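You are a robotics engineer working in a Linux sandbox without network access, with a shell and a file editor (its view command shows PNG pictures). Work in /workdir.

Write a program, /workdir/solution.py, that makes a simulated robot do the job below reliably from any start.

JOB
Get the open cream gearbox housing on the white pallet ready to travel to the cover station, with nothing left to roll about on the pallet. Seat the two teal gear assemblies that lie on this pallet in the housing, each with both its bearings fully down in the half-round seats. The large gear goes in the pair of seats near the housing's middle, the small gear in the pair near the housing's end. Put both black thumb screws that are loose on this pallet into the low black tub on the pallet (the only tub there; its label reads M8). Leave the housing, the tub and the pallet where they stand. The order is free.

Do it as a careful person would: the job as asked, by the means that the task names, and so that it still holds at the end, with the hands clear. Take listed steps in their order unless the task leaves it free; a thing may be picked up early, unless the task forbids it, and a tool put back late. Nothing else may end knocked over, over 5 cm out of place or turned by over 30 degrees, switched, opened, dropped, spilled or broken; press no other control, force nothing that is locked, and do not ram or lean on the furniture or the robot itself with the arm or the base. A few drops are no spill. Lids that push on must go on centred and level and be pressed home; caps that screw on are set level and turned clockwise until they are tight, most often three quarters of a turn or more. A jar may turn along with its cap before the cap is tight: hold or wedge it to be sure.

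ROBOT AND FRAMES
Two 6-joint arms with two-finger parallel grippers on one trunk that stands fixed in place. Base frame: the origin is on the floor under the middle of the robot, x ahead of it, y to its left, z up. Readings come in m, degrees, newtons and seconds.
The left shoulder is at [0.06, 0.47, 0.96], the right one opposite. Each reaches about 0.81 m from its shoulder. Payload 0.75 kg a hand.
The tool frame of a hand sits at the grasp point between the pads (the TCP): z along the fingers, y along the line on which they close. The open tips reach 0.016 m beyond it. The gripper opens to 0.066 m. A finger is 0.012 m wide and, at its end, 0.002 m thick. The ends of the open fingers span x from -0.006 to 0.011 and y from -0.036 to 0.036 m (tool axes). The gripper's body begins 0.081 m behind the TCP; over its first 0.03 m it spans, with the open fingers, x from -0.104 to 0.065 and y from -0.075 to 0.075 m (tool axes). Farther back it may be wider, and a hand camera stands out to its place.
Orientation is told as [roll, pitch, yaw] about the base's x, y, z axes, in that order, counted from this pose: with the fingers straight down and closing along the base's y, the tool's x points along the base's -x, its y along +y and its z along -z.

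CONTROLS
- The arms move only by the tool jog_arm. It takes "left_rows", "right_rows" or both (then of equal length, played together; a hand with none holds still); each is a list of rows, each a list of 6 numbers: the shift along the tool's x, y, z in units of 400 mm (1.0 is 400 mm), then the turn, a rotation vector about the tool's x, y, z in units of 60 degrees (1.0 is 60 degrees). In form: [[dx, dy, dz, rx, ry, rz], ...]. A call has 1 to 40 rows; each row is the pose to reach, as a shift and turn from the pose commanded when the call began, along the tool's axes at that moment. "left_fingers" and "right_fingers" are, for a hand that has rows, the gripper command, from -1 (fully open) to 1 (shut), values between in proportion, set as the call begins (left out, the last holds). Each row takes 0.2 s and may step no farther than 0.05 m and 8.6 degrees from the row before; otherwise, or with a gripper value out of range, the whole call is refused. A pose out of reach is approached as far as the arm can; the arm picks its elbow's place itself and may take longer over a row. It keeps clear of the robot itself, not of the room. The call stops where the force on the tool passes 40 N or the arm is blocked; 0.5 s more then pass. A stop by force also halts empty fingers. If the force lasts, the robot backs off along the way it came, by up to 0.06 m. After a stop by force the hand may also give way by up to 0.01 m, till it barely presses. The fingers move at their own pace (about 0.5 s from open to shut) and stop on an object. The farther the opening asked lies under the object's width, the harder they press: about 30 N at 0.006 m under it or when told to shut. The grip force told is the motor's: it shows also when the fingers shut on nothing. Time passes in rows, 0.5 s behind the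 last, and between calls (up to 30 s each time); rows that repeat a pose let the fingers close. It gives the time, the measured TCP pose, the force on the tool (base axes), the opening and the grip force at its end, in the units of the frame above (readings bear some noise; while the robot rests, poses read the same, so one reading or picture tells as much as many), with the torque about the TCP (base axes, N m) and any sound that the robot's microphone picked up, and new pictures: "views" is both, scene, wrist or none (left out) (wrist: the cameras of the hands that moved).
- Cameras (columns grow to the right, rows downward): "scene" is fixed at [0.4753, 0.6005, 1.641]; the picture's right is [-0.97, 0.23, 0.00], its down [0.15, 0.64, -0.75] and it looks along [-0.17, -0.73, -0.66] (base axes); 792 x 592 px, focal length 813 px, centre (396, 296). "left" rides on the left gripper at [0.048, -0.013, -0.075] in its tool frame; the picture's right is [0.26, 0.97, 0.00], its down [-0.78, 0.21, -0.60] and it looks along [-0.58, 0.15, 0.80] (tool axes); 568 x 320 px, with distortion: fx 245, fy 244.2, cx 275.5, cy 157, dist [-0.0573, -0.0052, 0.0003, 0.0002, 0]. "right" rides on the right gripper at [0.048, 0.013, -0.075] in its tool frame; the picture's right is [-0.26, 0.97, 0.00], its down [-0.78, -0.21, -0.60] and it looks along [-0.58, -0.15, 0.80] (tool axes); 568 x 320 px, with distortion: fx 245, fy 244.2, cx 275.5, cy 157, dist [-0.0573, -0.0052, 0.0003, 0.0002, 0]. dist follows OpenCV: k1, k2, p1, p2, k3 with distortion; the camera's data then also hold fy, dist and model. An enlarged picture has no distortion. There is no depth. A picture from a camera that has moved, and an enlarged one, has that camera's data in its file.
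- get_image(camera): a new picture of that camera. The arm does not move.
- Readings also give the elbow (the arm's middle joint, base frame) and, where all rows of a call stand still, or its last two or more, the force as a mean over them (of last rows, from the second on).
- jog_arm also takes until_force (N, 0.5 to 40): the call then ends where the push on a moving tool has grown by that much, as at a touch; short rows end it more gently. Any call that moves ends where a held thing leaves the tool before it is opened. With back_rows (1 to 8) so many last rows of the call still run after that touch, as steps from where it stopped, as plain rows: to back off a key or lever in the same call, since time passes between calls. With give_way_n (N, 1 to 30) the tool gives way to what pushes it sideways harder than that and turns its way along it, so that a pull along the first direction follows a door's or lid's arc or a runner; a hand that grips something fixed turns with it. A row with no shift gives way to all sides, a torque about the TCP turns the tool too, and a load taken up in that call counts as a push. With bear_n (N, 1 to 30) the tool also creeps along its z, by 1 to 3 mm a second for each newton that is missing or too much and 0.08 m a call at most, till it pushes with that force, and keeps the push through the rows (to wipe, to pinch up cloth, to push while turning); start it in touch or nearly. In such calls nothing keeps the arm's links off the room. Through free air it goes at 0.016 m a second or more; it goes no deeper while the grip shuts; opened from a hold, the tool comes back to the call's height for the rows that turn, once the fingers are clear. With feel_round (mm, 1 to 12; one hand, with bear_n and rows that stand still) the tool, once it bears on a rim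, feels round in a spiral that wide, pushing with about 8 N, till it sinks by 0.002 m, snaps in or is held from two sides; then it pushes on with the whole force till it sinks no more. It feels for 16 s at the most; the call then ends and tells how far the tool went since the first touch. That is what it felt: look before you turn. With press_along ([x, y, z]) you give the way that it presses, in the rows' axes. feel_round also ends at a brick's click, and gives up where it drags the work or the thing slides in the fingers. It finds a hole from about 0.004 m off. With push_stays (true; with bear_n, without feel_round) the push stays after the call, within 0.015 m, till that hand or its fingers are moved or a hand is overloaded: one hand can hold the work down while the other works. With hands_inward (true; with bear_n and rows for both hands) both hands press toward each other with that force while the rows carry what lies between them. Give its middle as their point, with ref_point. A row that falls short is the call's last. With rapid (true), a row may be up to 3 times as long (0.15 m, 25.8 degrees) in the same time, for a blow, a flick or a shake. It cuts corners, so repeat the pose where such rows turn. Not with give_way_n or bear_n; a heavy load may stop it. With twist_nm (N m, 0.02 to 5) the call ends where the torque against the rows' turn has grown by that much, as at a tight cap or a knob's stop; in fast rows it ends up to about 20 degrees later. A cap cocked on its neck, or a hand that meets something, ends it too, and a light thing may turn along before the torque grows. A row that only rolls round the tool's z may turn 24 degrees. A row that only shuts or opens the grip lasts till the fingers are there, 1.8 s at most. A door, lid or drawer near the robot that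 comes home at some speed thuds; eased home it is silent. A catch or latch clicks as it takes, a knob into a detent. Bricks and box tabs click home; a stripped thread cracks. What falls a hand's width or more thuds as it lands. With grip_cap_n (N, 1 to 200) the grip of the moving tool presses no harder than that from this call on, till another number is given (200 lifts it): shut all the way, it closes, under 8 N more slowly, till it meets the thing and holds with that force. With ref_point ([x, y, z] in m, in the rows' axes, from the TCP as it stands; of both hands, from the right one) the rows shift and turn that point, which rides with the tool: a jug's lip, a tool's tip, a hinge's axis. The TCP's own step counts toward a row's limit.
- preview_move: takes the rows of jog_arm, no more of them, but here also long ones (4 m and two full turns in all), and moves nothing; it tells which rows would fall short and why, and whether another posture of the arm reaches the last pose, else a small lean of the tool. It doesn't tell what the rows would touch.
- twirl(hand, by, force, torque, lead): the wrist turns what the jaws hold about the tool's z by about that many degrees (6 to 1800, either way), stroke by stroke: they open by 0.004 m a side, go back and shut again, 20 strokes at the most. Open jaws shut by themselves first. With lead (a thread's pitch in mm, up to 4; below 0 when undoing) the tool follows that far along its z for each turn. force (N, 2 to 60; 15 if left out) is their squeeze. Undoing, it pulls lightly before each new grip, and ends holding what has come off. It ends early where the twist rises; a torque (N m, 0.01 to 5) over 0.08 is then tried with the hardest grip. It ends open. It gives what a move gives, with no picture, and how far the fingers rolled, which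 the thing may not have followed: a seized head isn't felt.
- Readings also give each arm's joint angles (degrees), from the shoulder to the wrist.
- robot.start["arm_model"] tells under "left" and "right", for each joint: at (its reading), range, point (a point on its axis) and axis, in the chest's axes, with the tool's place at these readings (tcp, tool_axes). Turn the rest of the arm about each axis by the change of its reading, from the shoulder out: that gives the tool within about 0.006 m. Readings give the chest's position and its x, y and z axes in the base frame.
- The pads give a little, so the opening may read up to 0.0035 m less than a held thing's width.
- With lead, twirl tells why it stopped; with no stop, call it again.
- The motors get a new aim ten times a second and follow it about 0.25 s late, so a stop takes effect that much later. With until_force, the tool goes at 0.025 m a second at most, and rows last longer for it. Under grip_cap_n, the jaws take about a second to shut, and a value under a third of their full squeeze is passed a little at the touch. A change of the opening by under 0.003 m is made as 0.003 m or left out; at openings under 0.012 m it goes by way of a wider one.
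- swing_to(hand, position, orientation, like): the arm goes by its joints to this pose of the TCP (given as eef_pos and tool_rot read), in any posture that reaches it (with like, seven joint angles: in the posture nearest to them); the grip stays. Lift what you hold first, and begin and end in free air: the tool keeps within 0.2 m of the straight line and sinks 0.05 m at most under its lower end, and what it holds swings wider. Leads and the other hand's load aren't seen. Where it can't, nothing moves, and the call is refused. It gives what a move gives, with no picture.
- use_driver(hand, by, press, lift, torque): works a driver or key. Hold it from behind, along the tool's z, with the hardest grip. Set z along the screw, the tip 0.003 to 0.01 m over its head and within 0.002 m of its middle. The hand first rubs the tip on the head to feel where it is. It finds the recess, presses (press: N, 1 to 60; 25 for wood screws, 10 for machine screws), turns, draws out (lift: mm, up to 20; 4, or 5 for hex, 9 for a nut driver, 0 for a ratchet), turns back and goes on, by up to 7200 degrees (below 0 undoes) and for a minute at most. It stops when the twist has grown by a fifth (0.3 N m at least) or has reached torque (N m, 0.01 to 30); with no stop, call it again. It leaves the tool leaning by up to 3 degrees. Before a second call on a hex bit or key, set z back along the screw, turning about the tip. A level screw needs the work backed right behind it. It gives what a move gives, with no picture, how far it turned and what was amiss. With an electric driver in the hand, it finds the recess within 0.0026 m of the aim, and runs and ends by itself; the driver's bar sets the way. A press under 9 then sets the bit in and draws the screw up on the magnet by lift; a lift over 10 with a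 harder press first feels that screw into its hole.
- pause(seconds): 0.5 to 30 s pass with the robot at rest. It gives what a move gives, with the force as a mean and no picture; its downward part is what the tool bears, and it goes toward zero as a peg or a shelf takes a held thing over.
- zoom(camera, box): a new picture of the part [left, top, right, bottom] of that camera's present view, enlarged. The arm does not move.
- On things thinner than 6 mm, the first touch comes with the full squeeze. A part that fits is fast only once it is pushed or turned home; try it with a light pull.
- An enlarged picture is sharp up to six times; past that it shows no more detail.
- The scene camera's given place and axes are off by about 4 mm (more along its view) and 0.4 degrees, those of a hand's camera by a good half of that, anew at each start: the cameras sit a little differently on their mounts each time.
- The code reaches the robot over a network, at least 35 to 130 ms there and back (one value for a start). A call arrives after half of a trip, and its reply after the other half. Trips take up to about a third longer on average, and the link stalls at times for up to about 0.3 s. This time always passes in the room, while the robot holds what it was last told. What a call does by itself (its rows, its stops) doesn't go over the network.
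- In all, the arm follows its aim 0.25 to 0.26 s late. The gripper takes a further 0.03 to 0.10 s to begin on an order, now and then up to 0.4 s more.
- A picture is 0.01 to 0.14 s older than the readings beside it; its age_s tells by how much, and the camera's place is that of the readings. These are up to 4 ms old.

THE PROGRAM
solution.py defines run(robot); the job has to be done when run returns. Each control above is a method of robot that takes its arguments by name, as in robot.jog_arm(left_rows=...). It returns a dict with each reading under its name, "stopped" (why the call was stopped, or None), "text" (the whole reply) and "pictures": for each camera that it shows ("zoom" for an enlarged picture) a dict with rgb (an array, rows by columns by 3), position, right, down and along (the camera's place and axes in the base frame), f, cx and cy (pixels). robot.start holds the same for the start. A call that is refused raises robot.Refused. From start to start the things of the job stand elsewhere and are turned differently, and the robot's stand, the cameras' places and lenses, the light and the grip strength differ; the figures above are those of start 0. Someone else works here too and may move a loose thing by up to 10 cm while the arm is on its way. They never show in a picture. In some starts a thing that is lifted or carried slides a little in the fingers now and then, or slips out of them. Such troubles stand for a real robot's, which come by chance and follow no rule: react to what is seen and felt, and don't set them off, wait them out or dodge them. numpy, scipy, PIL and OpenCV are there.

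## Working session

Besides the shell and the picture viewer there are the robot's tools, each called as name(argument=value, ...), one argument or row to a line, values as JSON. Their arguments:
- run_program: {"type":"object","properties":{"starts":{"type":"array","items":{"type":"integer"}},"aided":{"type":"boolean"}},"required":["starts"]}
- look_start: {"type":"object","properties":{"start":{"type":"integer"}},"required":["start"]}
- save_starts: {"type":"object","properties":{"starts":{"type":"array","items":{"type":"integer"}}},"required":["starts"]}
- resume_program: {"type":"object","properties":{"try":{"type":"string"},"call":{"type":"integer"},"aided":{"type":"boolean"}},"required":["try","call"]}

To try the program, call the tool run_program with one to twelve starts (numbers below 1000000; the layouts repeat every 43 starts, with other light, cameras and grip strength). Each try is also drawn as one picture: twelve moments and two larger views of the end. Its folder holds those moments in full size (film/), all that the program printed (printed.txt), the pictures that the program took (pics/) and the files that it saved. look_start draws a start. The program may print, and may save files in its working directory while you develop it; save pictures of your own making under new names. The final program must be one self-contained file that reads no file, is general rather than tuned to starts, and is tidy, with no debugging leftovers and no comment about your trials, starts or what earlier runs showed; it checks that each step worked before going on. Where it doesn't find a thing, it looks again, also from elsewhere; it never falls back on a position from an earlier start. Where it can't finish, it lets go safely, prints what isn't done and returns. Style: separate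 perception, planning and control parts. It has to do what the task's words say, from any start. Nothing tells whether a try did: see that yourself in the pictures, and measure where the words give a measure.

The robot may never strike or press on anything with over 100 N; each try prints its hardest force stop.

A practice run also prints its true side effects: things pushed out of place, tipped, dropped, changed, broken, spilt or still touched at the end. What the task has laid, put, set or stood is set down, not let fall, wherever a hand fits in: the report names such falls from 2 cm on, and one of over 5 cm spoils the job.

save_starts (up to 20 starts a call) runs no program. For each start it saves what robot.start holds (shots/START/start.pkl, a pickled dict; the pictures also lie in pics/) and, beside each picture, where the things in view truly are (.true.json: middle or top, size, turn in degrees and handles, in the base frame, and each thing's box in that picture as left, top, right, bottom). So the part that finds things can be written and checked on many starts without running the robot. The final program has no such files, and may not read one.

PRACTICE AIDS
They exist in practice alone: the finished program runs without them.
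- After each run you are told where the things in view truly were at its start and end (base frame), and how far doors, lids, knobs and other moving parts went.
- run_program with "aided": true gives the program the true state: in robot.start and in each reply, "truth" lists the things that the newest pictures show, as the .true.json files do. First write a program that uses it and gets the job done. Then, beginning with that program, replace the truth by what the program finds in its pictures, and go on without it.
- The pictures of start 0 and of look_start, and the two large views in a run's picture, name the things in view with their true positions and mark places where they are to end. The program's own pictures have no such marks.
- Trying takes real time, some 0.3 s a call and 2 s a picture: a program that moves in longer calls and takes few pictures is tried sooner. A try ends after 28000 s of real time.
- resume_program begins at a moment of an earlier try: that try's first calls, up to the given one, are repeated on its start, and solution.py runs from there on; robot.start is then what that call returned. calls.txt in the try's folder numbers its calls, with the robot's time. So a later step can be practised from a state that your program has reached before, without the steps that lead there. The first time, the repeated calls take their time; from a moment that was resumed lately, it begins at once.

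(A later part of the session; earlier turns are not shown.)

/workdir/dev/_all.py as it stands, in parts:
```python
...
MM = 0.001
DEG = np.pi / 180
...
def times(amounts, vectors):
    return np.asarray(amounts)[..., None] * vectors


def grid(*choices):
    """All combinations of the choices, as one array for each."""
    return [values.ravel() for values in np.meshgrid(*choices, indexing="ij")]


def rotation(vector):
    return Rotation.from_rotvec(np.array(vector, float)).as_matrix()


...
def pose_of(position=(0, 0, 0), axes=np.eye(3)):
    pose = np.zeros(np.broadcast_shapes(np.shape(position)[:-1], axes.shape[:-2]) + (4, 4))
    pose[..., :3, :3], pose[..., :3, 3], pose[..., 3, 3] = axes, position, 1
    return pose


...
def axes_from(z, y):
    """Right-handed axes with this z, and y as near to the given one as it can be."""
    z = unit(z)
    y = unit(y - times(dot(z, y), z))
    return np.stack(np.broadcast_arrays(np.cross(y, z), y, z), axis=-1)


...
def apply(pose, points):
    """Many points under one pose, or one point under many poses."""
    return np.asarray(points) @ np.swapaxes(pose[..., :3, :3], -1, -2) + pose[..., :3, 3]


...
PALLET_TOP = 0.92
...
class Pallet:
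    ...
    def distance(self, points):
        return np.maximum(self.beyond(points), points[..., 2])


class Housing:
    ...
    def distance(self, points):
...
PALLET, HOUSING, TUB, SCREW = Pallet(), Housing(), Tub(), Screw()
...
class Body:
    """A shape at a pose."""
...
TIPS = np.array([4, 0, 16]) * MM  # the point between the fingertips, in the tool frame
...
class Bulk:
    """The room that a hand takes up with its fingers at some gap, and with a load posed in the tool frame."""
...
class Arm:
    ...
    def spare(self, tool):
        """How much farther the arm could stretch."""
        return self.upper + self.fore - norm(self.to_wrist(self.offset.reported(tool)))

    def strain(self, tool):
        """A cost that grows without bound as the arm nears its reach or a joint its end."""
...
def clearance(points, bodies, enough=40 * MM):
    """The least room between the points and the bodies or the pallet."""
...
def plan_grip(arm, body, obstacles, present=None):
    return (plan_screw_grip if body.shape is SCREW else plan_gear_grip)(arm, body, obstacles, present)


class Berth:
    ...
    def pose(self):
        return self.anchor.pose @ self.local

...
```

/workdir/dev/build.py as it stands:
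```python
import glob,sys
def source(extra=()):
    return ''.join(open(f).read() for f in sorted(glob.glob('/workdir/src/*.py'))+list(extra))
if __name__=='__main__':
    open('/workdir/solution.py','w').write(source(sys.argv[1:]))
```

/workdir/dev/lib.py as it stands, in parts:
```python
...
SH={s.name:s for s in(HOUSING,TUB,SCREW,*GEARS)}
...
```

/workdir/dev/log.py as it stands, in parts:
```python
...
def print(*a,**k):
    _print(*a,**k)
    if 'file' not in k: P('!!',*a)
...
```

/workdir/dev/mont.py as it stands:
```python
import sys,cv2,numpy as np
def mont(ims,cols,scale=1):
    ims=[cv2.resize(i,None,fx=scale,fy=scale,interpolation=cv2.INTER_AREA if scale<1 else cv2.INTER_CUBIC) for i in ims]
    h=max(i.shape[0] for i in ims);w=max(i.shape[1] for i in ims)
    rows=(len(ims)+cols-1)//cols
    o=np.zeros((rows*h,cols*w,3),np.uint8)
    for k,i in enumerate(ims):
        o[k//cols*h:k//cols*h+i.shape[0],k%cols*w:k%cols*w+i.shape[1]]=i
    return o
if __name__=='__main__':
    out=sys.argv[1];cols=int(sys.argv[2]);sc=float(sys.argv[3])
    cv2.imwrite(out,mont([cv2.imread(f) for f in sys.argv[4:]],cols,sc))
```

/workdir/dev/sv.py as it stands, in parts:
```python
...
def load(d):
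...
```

View /tmp/m.jpg

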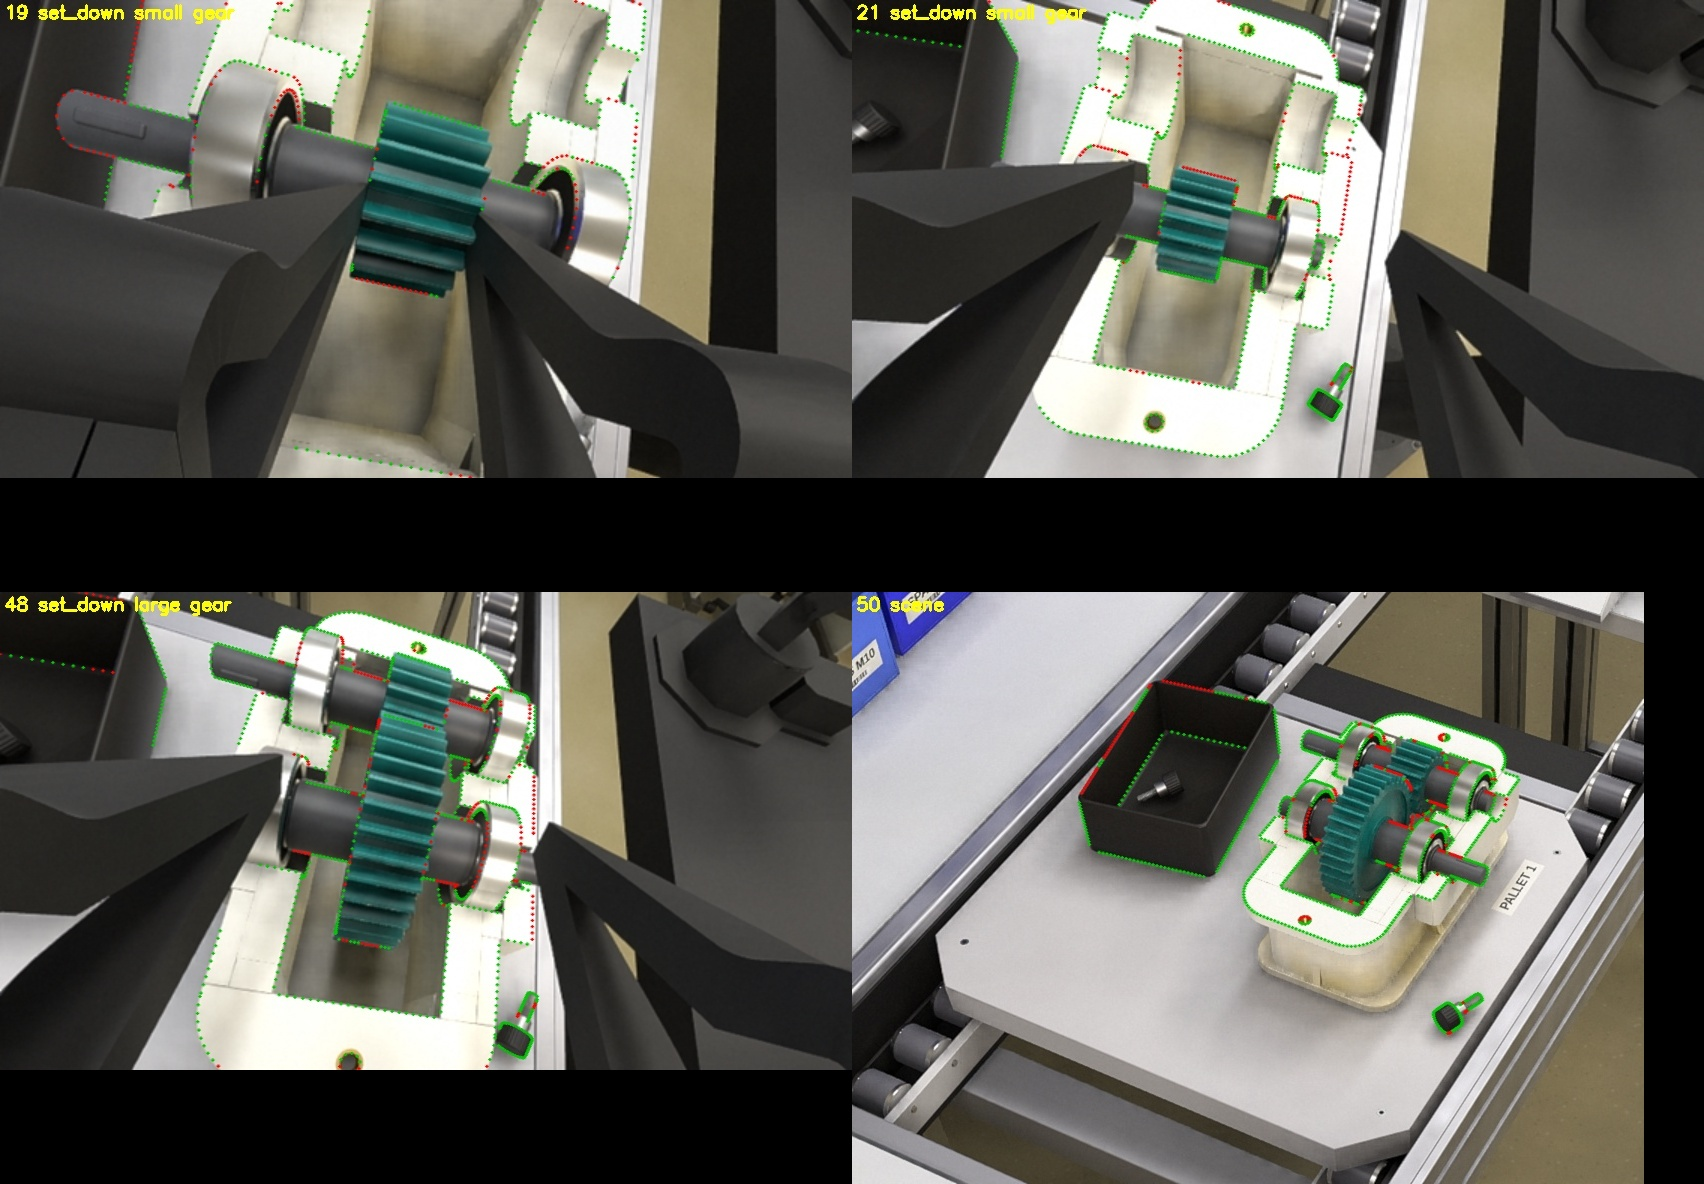

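```bash
cd /workdir/dev && cat > w1.py <<'E'
from lib import *
R,M=pickle.load(open('../runs/021_start2/rec.pkl','rb')); r=[r for r in R if r['n']<=10][-1]
things=[Body(SH[n],p) for n,p,s in r['things']]
print([ (b.shape.name,b.position*1000) for b in things])
screw=[b for b in things if b.shape is SCREW][0]; obstacles=[o for o in things if o is not screw]
axis = screw.pose[:3, 0]
headings = np.arctan2(axis[0], -axis[1]) + np.array([0, np.pi])
heading, lean, openings = grid(headings, np.arange(-60, 66, 15) * DEG, (34 * MM,))
closing = rotation(times(heading, Z)) @ X
axes = axes_from(rotation(times(lean, closing)) @ -Z, closing)
tips = screw.position + 6 * MM * axes[:, :, 2]
tips[:, 2] = np.maximum(tips[:, 2], PALLET_TOP + (3 + 5 * np.abs(np.sin(lean))) * MM)
tools = pose_of(tips - axes @ TIPS, axes)
for i,t in enumerate(tools):
    print(round(heading[i]/DEG),round(lean[i]/DEG),[(round(float(a.strain(t)),1),round(a.spare(t)*1000)) for a in ARMS.values()],[round(clearance(apply(t,Bulk(.034).points),[o])*1000,1) for o in obstacles], [round(o.distance(apply(t,Bulk(.034).points)).min()*1000,1) for o in obstacles])
print(plan_grip(ARMS['left'],screw,obstacles))
E
python w1.py
```

```text
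[('housing', array([493.46, -43.89, 998.31])), ('tub', array([675.94, -67.72, 919.56])), ('large gear', array([672.89,  98.17, 966.2 ])), ('small gear', array([522.51, 123.97, 944.03])), ('thumb screw', array([398.88,  39.3 , 928.74]))]
156 -60 [(inf, -51), (792.2, 163)] [np.float64(-2.4), np.float64(-2.4), np.float64(-2.4), np.float64(-2.4)] [np.float64(-9.4), np.float64(175.4), np.float64(176.4), np.float64(81.9)]
156 -45 [(inf, -35), (0.4, 121)] [np.float64(-9.1), np.float64(3.1), np.float64(3.1), np.float64(3.1)] [np.float64(-9.1), np.float64(165.6), np.float64(174.1), np.float64(82.1)]
156 -30 [(inf, -16), (0.1, 71)] [np.float64(-2.2), np.float64(3.0), np.float64(3.0), np.float64(3.0)] [np.float64(-2.2), np.float64(156.1), np.float64(165.9), np.float64(82.6)]
156 -15 [(56.7, 7), (2.3, 17)] [np.float64(-3.2), np.float64(3.0), np.float64(3.0), np.float64(3.0)] [np.float64(-3.2), np.float64(148.4), np.float64(149.6), np.float64(78.5)]
156 0 [(0.6, 31), (inf, -36)] [np.float64(-2.4), np.float64(3.0), np.float64(3.0), np.float64(3.0)] [np.float64(-2.4), np.float64(143.7), np.float64(130.5), np.float64(66.3)]
156 15 [(0.2, 55), (inf, -85)] [np.float64(-2.3), np.float64(3.0), np.float64(3.0), np.float64(3.0)] [np.float64(-2.3), np.float64(142.4), np.float64(112.7), np.float64(40.4)]
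156 30 [(0.1, 78), (inf, -129)] [np.float64(-2.3), np.float64(3.0), np.float64(3.0), np.float64(3.0)] [np.float64(-2.3), np.float64(142.4), np.float64(96.2), np.float64(16.9)]
156 45 [(0.1, 97), (inf, -164)] [np.float64(-0.5), np.float64(-0.5), np.float64(-0.5), np.float64(-0.5)] [np.float64(-2.1), np.float64(142.6), np.float64(79.7), np.float64(0.4)]
156 60 [(0.1, 111), (inf, -191)] [np.float64(-41.6), np.float64(-41.6), np.float64(-41.6), np.float64(-41.6)] [np.float64(3.0), np.float64(144.0), np.float64(71.5), np.float64(-5.8)]
336 -60 [(0.1, 109), (inf, -188)] [np.float64(-2.4), np.float64(-2.4), np.float64(-2.4), np.float64(-2.4)] [np.float64(-2.4), np.float64(143.5), np.float64(73.1), np.float64(-3.5)]
336 -45 [(0.1, 94), (inf, -160)] [np.float64(-3.0), np.float64(3.1), np.float64(3.1), np.float64(-1.1)] [np.float64(-3.0), np.float64(142.6), np.float64(83.7), np.float64(-1.1)]
336 -30 [(0.1, 75), (inf, -123)] [np.float64(-3.6), np.float64(3.0), np.float64(3.0), np.float64(3.0)] [np.float64(-3.6), np.float64(142.4), np.float64(101.7), np.float64(11.1)]
336 -15 [(0.2, 52), (inf, -78)] [np.float64(-3.9), np.float64(3.0), np.float64(3.0), np.float64(3.0)] [np.float64(-3.9), np.float64(142.4), np.float64(118.9), np.float64(34.2)]
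336 0 [(0.8, 28), (inf, -28)] [np.float64(-1.2), np.float64(3.0), np.float64(3.0), np.float64(3.0)] [np.float64(-1.2), np.float64(145.0), np.float64(136.7), np.float64(59.0)]
336 15 [(inf, 3), (4.4, 25)] [np.float64(-1.4), np.float64(3.0), np.float64(3.0), np.float64(3.0)] [np.float64(-1.4), np.float64(150.7), np.float64(155.4), np.float64(81.8)]
336 30 [(inf, -19), (0.9, 78)] [np.float64(-2.9), np.float64(3.0), np.float64(3.0), np.float64(3.0)] [np.float64(-2.9), np.float64(159.0), np.float64(170.3), np.float64(82.8)]
336 45 [(inf, -38), (0.5, 128)] [np.float64(-0.5), np.float64(-0.5), np.float64(-0.5), np.float64(-0.5)] [np.float64(-7.2), np.float64(168.6), np.float64(175.8), np.float64(82.1)]
336 60 [(inf, -53), (106.6, 168)] [np.float64(-41.6), np.float64(-41.6), np.float64(-41.6), np.float64(-41.6)] [np.float64(-8.2), np.float64(177.6), np.float64(176.4), np.float64(81.9)]
None
```

```bash
cd /workdir && grep -n -A14 "== put thumb" runs/021_start3/log.txt | cut -c1-150; cat dev/log.py; ls runs
```

```text
41:== put thumb screw right t102
42-  rest 8.8 [  49.4  -21.8    0.  -148.6] [640.9 -59.4 974.9] sp18 
43-  mv 19 miss [ 0.2 -0.4 -0.6] 0.3deg |F| 7 sp34 gap 16.3
44-look 11 t109 **thumb 0.74/35 [15.2  4.6  8.2] | housi 0.97/196 [-1.   1.5  5.1] | large 0.62/96 [ 0.7  0.3 -0.2] | small 0.80/127 [-1.3  0.5  1.3] 
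45-  rest 20.7 [  49.4  -21.8    0.  -148.4] [656.4 -59.1 979. ] sp19 
46-  mv  8 miss [-1.6  0.7  5. ] 0.3deg |F|12 sp21 gap 16.3
47-look 12 t115 -**thumb 0.72/33 [ 0.8 -1.7 -1. ] | housi 0.91/110 [-0.1 -0.2  0.4] | large 0.61/86 [ 0.1 -0.1 -0.3] | small 0.87/103 [-0.5 -0.4 -0.2]
48-  rest 19.6 [  49.4  -21.8    0.  -148.4] [655.8 -59.6 979.1] sp20 
49-  mv  4 miss [ 1.  -0.1 -2.8] 0.3deg |F|29 sp17 gap 16.3
50-  mv  2 miss [-0.2 -0.6  0.8] 0.4deg |F|14 sp19 gap 16.3
51-  mv  2 miss [-1.5  0.1 -3.2] 0.2deg |F| 9 sp17 gap 28.5
52-  mv  7 miss [-2.2  1.8  2.1] 0.5deg |F|10 sp33 gap 28.5
53-  mv 35 miss [-0.3 -1.3  3.6] 0.3deg |F| 7 sp184 gap 28.5
54-  confirm [ 0.   0.1  0.1 -0.1 -0.1 -0. ] lag [ 0.2 -0.3 -0.8 -0.2  0.4  0. ] t136.7
55-find thumb screw  False 0.82/18 0.87/13 1.00/9  0.9s
--
70:== put thumb screw right t166
71-  rest 8.6 [  42.   -33.9    0.  -162.2] [655.6 -74.2 978.1] sp33 
72-  mv 68 miss [-1.2 -0.4 -1.4] 0.5deg |F| 3 sp75 gap 16.3
73-look 19 t186 -**thumb 0.72/33 [ -6.8 -10.4  -8.7] | housi 0.92/158 [-0.1 -0.   1.2] | large 0.62/141 [ 1.  -0.1 -0.3] | small 0.78/45 [0.1 0.  0.1]
74-  rest 8.5 [  42.   -33.9    0.  -162.2] [655.3 -74.5 978.2] sp34 
75-  mv  6 miss [-1.6  1.  11.4] 1.0deg |F| 8 sp28 gap 16.3
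76-look 20 t190 -**thumb 0.65/20 [0.5 0.5 0.5] | housi 0.88/35 [ 0.5 -0.  -0.2] | large 0.67/194 [-0.7  0.7 -0.7] | small 0.94/65 [-0.2 -0.1  0.1] | t
77-  rest 8.5 [  42.   -33.9    0.  -162.2] [654.9 -74.9 978.2] sp35 
78-  mv  5 miss [  1.6  -1.7 -10.9] 0.9deg |F|17 sp31 gap 16.3
79-  mv  2 miss [-0.4 -0.1 -1.4] 0.2deg |F| 9 sp27 gap 28.5
80-  mv  7 miss [ 3.1 -1.4  0.9] 0.5deg |F| 8 sp47 gap 28.5
81-  mv 37 miss [-3.4  0.3  0.6] 0.3deg |F| 6 sp190 gap 28.5
82-  confirm [0.  0.  0.2 0.  0.  0. ] lag [ 0.2 -0.2 -0.6 -0.2 -0.1  0.2] t210.0
83-find thumb screw  False 0.90/27 0.93/14 0.60/9  0.9s
84-find thumb screw fallen False 0.00/0 0.00/0 0.00/0  4.1s


# ---------------- dev logging
import pickle, time
np.set_printoptions(precision=1,suppress=True,linewidth=200)
S6=np.array([1000]*3+[1/DEG]*3); REC=[]; MOVES=[]; ST={'n':0,'truth':{},'t':0,'calls':0,'pic':0}
def P(*a):
    with open('log.txt','a') as f: print(*a,file=f)
_print=print
def print(*a,**k):
    _print(*a,**k)
    if 'file' not in k: P('!!',*a)
def _wrap(cls,name,after=None,before=None):
    f=getattr(cls,name)
    def g(self,*a,**k):
        b=before(self,*a,**k) if before else None
        r=f(self,*a,**k)
        if after: after(self,r,b,*a,**k)
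        return r
    setattr(cls,name,g)
def _rd(self,r,b,reply):
    ST['t']=reply['time_s']; ST['reply']=reply; ST['calls']+=1
    if reply.get('stopped'): P('  STOP',reply['stopped'][11:18],reply['stopped'][31:90].replace('the force on the tool passed its limit','force')[:30],'spare %.0f'%(1000*self.arm.spare(self.tool)) if hasattr(self,'reported') else ''); open('stop.txt','a').write(reply['text']+'\n\n')
    if ST['t']>1000: raise RuntimeError('dev time cap')
_wrap(Hand,'_read',_rd)
def _mv(self,r,b,poses,opening):
    MOVES.append((self.name,b[0],self.arm.offset.reported(poses[-1]),self.reported,b[1],self.aim,self.friction.learnt.copy(),len(poses),self.load and self.load.shape.name,r,np.append(ST['reply'][self.name+'_ft_force'],ST['reply'][self.name+'_torque'])))
    P('  mv%3d'%len(poses),'miss',-self.miss(poses[-1])*1000,'%.1fdeg'%(norm(difference(self.tool,poses[-1])[3:])/DEG),'|F|%2.0f'%norm(np.array(ST['reply'][self.name+'_ft_force'])),'sp%.0f'%(1000*self.arm.spare(self.tool)),'gap %.1f'%(self.gap*1000))
_wrap(Hand,'_follow',_mv,lambda self,*a:(self.reported,self.aim))
def _st(self,r,b,goal,tol,*a):
    if min(tol)<3: P('  settled',-self.miss(goal)*1000,tol)
_wrap(Hand,'settle',_st)
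def _vw(self,r,b): ST['view']=r; ST['fits']=[]
_wrap(Hand,'view',_vw)
_conv=convincing
def convincing(fit,body,cov):
    r=_conv(fit,body,cov)
    if fit is not None and 'fits' in ST: ST['fits'].append((body,fit,r,difference(body.pose,fit.pose)))
    return r
def annotate(v,bodies,screens,text,scale=1.5):
    im=cv2.resize(v.rgb[...,::-1],None,fx=scale,fy=scale)
    for b in bodies:
        e=visible_edges(v,b,screens+[o for o in bodies if o is not b])
        if len(e):
            px,n,off,st=match_edges(v,b.pose,e,2)
            for p,o,t in zip(px,off,st):
                if abs(p).max()<5000: cv2.circle(im,tuple(int(x) for x in ((p+.5)*scale-.5)*16),16,(0,200,0) if t>.25 and abs(o)<1 else (0,0,255),-1,cv2.LINE_AA,4)
    cv2.putText(im,'%d %s'%(ST['n'],text),(4,18),0,.6,(0,255,255),2); cv2.imwrite('v%02d.jpg'%ST['n'],im); ST['n']+=1
def _lk(self,seen,b,hand,*a,**k):
    v=ST['view']; last={}
    for body,fit,ok,d in ST['fits']:
        key=body if body in self.world.things else 'load'
        if key!='load' or key not in last or (ok,fit.evidence)>(last[key][2],last[key][1].evidence): last[key]=(body,fit,ok,d)
        ST['swung']=sum(b not in self.world.things for b,*_ in ST['fits'])>1
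    msg=' | '.join('%s%s%s %.2f/%d %s'%('' if ok else '-','*'*(key=='load')*(1+ST['swung']),body.shape.name[:5],fit.share,fit.count,d[:3]*1000) for key,(body,fit,ok,d) in last.items())
    tr=''
    if hand.load and hand.load.shape in GEARS and ST.get('truth'):
        T={x.shape:x for x in _bodies(ST['truth'])}
        if HOUSING in T: ST['H']=T[HOUSING]
        if hand.load.shape in T and 'H' in ST: tr='err %s'%((apply(inverse(self.world.one(HOUSING).pose),hand.held.position)-apply(inverse(T.get(HOUSING,ST['H']).pose),T[hand.load.shape].position))*1000)
    P('look',ST['n'],'t%.0f'%ST['t'],msg,' off',difference(hand.reported,hand.tool)*S6,tr,'%.1fs'%(time.process_time()-b))
    REC.append(dict(n=ST['n'],hand=hand.name,reported=hand.reported,gap=hand.gap,offset=hand.arm.offset.values.copy(),cov=self.world.belief.covariance[self.world.belief.slot(hand.arm.offset)][:,self.world.belief.slot(hand.arm.offset)],
        load=hand.load and (hand.load.shape.name,hand.load.pose),things=[(t.shape.name,t.pose,t in seen) for t in self.world.things],cam=v.pose,rgb=cv2.imencode('.png',v.rgb)[1],focal=v.focal,centre=v.centre))
    annotate(v,self.world.things+([hand.held] if hand.load else []),Bulk(hand.gap).screens(hand.tool),ST.get('step',''))
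_wrap(Job,'look',_lk,lambda *a,**k:time.process_time())
def _step(name):
    def f(self,hand,what,*a):
        ST['step']=name+' '+(hand.load or what).shape.name; P('==',ST['step'],hand.name,'t%.0f'%ST['t'])
    _wrap(Job,name,None,f)
for _n in('take','put','set_down','put_back'): _step(_n)
def _pr(self,g,b,hand,place,*a):
    P('  rest %.1f'%g.cost,hand.arm.attitude(g.tool)[3:]/DEG,(g.tool@g.hold)[:3,3]*1000,'sp%.0f'%(1000*hand.arm.spare(g.tool)),place.misses(hand.held).ravel()*1000 if isinstance(place,Berth) else '')
_wrap(Job,'plan_rest',_pr)
def _hl(self,r,b,body,aside=.005,above=.004):
    m=self.misses(body)
    if abs(m).max()<.04 and aside<.02: P('  bearings',body.shape.name[:5],m.ravel()*1000,r)
_wrap(Berth,'holds',_hl)
def _fd(self,r,b,view,screens,shape,fallen=False):
    R=ST.pop('found',[]); P('find',shape.name,'fallen'*fallen,r,' '.join('%.2f/%d'%(f.share,f.count) for _,f in R[:3]),self.things[-1].position*1000 if r else '','%.1fs'%(time.process_time()-b))
_wrap(World,'find',_fd,lambda *a,**k:time.process_time())
_search=search
def search(*a):
    ST['found']=_search(*a); return ST['found']
def _sv(self,r,b): ST['scene']=r; ST['fits']=[]
_wrap(Job,'scene_view',_sv)
def _scene_log(self):
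    v=ST.pop('scene',None)
    if v is None: return
    last={body:(fit,ok,d) for body,fit,ok,d in ST['fits']}
    P('scene',ST['n'],'t%.0f'%ST['t'],' | '.join('%s%s %.2f/%d %s'%('' if ok else '-',body.shape.name[:5],fit.share,fit.count,d[:3]*1000) for body,(fit,ok,d) in last.items()),'missing',[s.name for s in self.world.missing()])
    annotate(v,self.world.things+[self.world.pallet]*0,[],'scene',1)
_wrap(Job,'look_around',None,lambda self,*a:(_scene_log(self),ST.update(step='around')))
_wrap(Job,'take_stock',lambda self,r,b:_scene_log(self))
_run=run
def run(robot):
    z=robot.zoom
    def zoom(**k):
        r=z(**k); ST['truth']=r.get('truth'); return r
    robot.zoom=zoom
    try: _run(robot)
    finally:
        pickle.dump((REC,MOVES),open('rec.pkl','wb')); P('end t%.0f calls %d cpu %.0f'%(ST['t'],ST['calls'],time.process_time()))
def _ca(self,r,b): P('  confirm',difference(b,self.reported)*S6,'lag',self.friction.lead/DEG,'t%.1f'%ST['t']); open('swing.txt','a').write(ST['reply']['text'][-300:]+'\n')
if hasattr(Hand,'confirm_aim'): _wrap(Hand,'confirm_aim',_ca,lambda self:self.reported)
003_start0
003_start14
003_start4
004_start4
005_start1
005_start10
005_start4
006_start1
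007_start4
008_start4
009_start4
009_start7
010_start4
011_start0
011_start13
012_start13
012_start4
013_start13
013_start4
014_start10
014_start12
014_start14
014_start15
014_start17
014_start30
014_start6
014_start9
015_start14
015_start2
015_start4
016_start2
016_start3
017_start2
018_start2
019_start2
020_start2
021_start2
021_start3
```

```bash
cd /workdir/dev && python mont.py /tmp/m.jpg 2 1 ../runs/021_start3/v10.jpg ../runs/021_start3/v11.jpg ../runs/021_start3/v12.jpg ../runs/021_start3/v19.jpg; sed -n 1,41p ../runs/021_start3/log.txt | cut -c1-170
```

```text
  mv 25 miss [0.4 3.  1.7] 1.0deg |F|10 sp182 gap 66.1
  confirm [ 2.4 -0.4 -2.1  0.2 -0.2  0.2] lag [-0.4 -0.5  0.3  0.4 -0.4 -0.4] t9.0
  mv 26 miss [-29.6  80.9  30.9] 5.6deg |F|10 sp183 gap 66.1
  confirm [ 8.8 -9.5 -6.6 -0.7  1.2  0. ] lag [-0.   0.6  0.1 -0.2 -0.2 -0. ] t15.8
find housing  True 0.90/492 0.58/317 0.37/201 [497.  -20.2 998. ] 1.2s
scene 0 t16 housi 0.90/493 [-0.3 -0.4 -0.4] missing ['pallet', 'tub', 'large gear', 'small gear', 'thumb screw', 'thumb screw']
look 1 t16   off [0. 0. 0. 0. 0. 0.]  0.0s
look 2 t16   off [0. 0. 0. 0. 0. 0.]  0.0s
  mv 21 miss [  1.4   0.3 -12.8] 2.1deg |F|16 sp42 gap 66.1
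look 3 t27 housi 0.94/188 [ 6.2 -1.4 -0.5]  off [-2.3  0.6  0.2  0.5  0.7  1.6]  0.2s
find tub  False 1.00/34 0.54/47 0.54/47  1.5s
find large gear  False   0.0s
find small gear  False   0.0s
find thumb screw  True 0.85/74 0.85/67 0.00/0 [351.1 106.3 948.4] 0.7s
find thumb screw  True 0.86/68 0.00/0 0.43/23 [346.3 -74.2 948.4] 0.6s
  mv 24 miss [  0.4  -1.4 -10.1] 2.4deg |F| 4 sp190 gap 66.1
  confirm [ 0.8  0.7  0.3 -0.1 -0.   0.1] lag [ 0.  -0.7 -0.8 -0.   0.2  0.3] t40.1
  mv 23 miss [-3.5  3.3 -3.8] 0.7deg |F|15 sp122 gap 66.1
look 4 t48 housi 0.96/385 [ 5.8 14.7 -9.5] | thumb 0.91/30 [ 0.8 -0.8  0.2] | thumb 0.77/67 [ 0.8 -2.7  2. ]  off [ -3.2 -10.1  -0.   -2.2  -0.8  -0.1]  0.3s
find tub  False 0.53/106 0.52/100 0.38/19  3.0s
find large gear  True 0.63/147 0.58/125 0.41/92 [627.1 149.  965.9] 2.9s
find small gear  True 0.68/195 0.56/165 0.77/17 [476.4 176.4 943.7] 2.2s
  mv 23 miss [ 1.2  1.1 -1. ] 0.4deg |F|12 sp184 gap 66.1
  confirm [-0.2  0.2  0.1 -0.   0.   0.1] lag [ 0.3 -0.2 -0.5 -0.   0.1 -0. ] t66.5
  mv 26 miss [-0.8 -0.3  3.2] 0.3deg |F| 2 sp41 gap 66.1
look 5 t75 housi 0.96/307 [-0.6  0.1 -0.2] | large 0.64/161 [-2.2  1.2 -0.3]  off [-0.3  0.7  0.1 -0.2  0.4  1.2]  0.3s
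find tub  True 0.97/154 0.97/154 0.97/154 [642.9 -44.9 919.7] 2.6s
== take thumb screw right t75
  mv 40 miss [-1.9 -0.6 -7.7] 1.0deg |F| 6 sp112 gap 46.0
look 6 t93 housi 1.00/40 [0.1 1.3 1.5] | thumb 1.00/54 [-0.9  3.3 -1.9]  off [-0.8 -0.7  2.6  0.3  0.2  1. ]  0.2s
  mv  6 miss [ 0.5  0.8 -2.3] 0.3deg |F|14 sp120 gap 46.0
look 7 t96 thumb 1.00/54 [ 0.4 -0.4 -0.8]  off [-1.1 -0.6  3.2  0.3  0.3  0.9]  0.1s
  mv  4 miss [ 0.6 -1.1 -5.6] 0.8deg |F| 6 sp127 gap 46.0
  mv  1 miss [1.2 0.  0.4] 0.4deg |F| 7 sp127 gap 46.0
  settled [1.2 0.  1.5] (2, 2, 2.5)
look 8 t98 thumb 1.00/54 [ 0.4 -0.2  0.2]  off [-0.9 -0.6  2.9  0.3  0.2  0.8]  0.1s
  settled [1.6 1.5 1.8] (2.5, 2.5, 3)
look 9 t100 *thumb 0.91/30 [ 0.4 -1.2  0. ]  off [-0.9 -0.6  2.9  0.3  0.2  0.8]  0.1s
  mv  4 miss [-0.1 -2.7 -2. ] 0.6deg |F| 9 sp110 gap 16.3
look 10 t102 *thumb 0.94/31 [-0.  -0.  -0.1]  off [-1.  -0.6  2.9  0.3  0.2  0.9]  0.1s
== put thumb screw right t102
```

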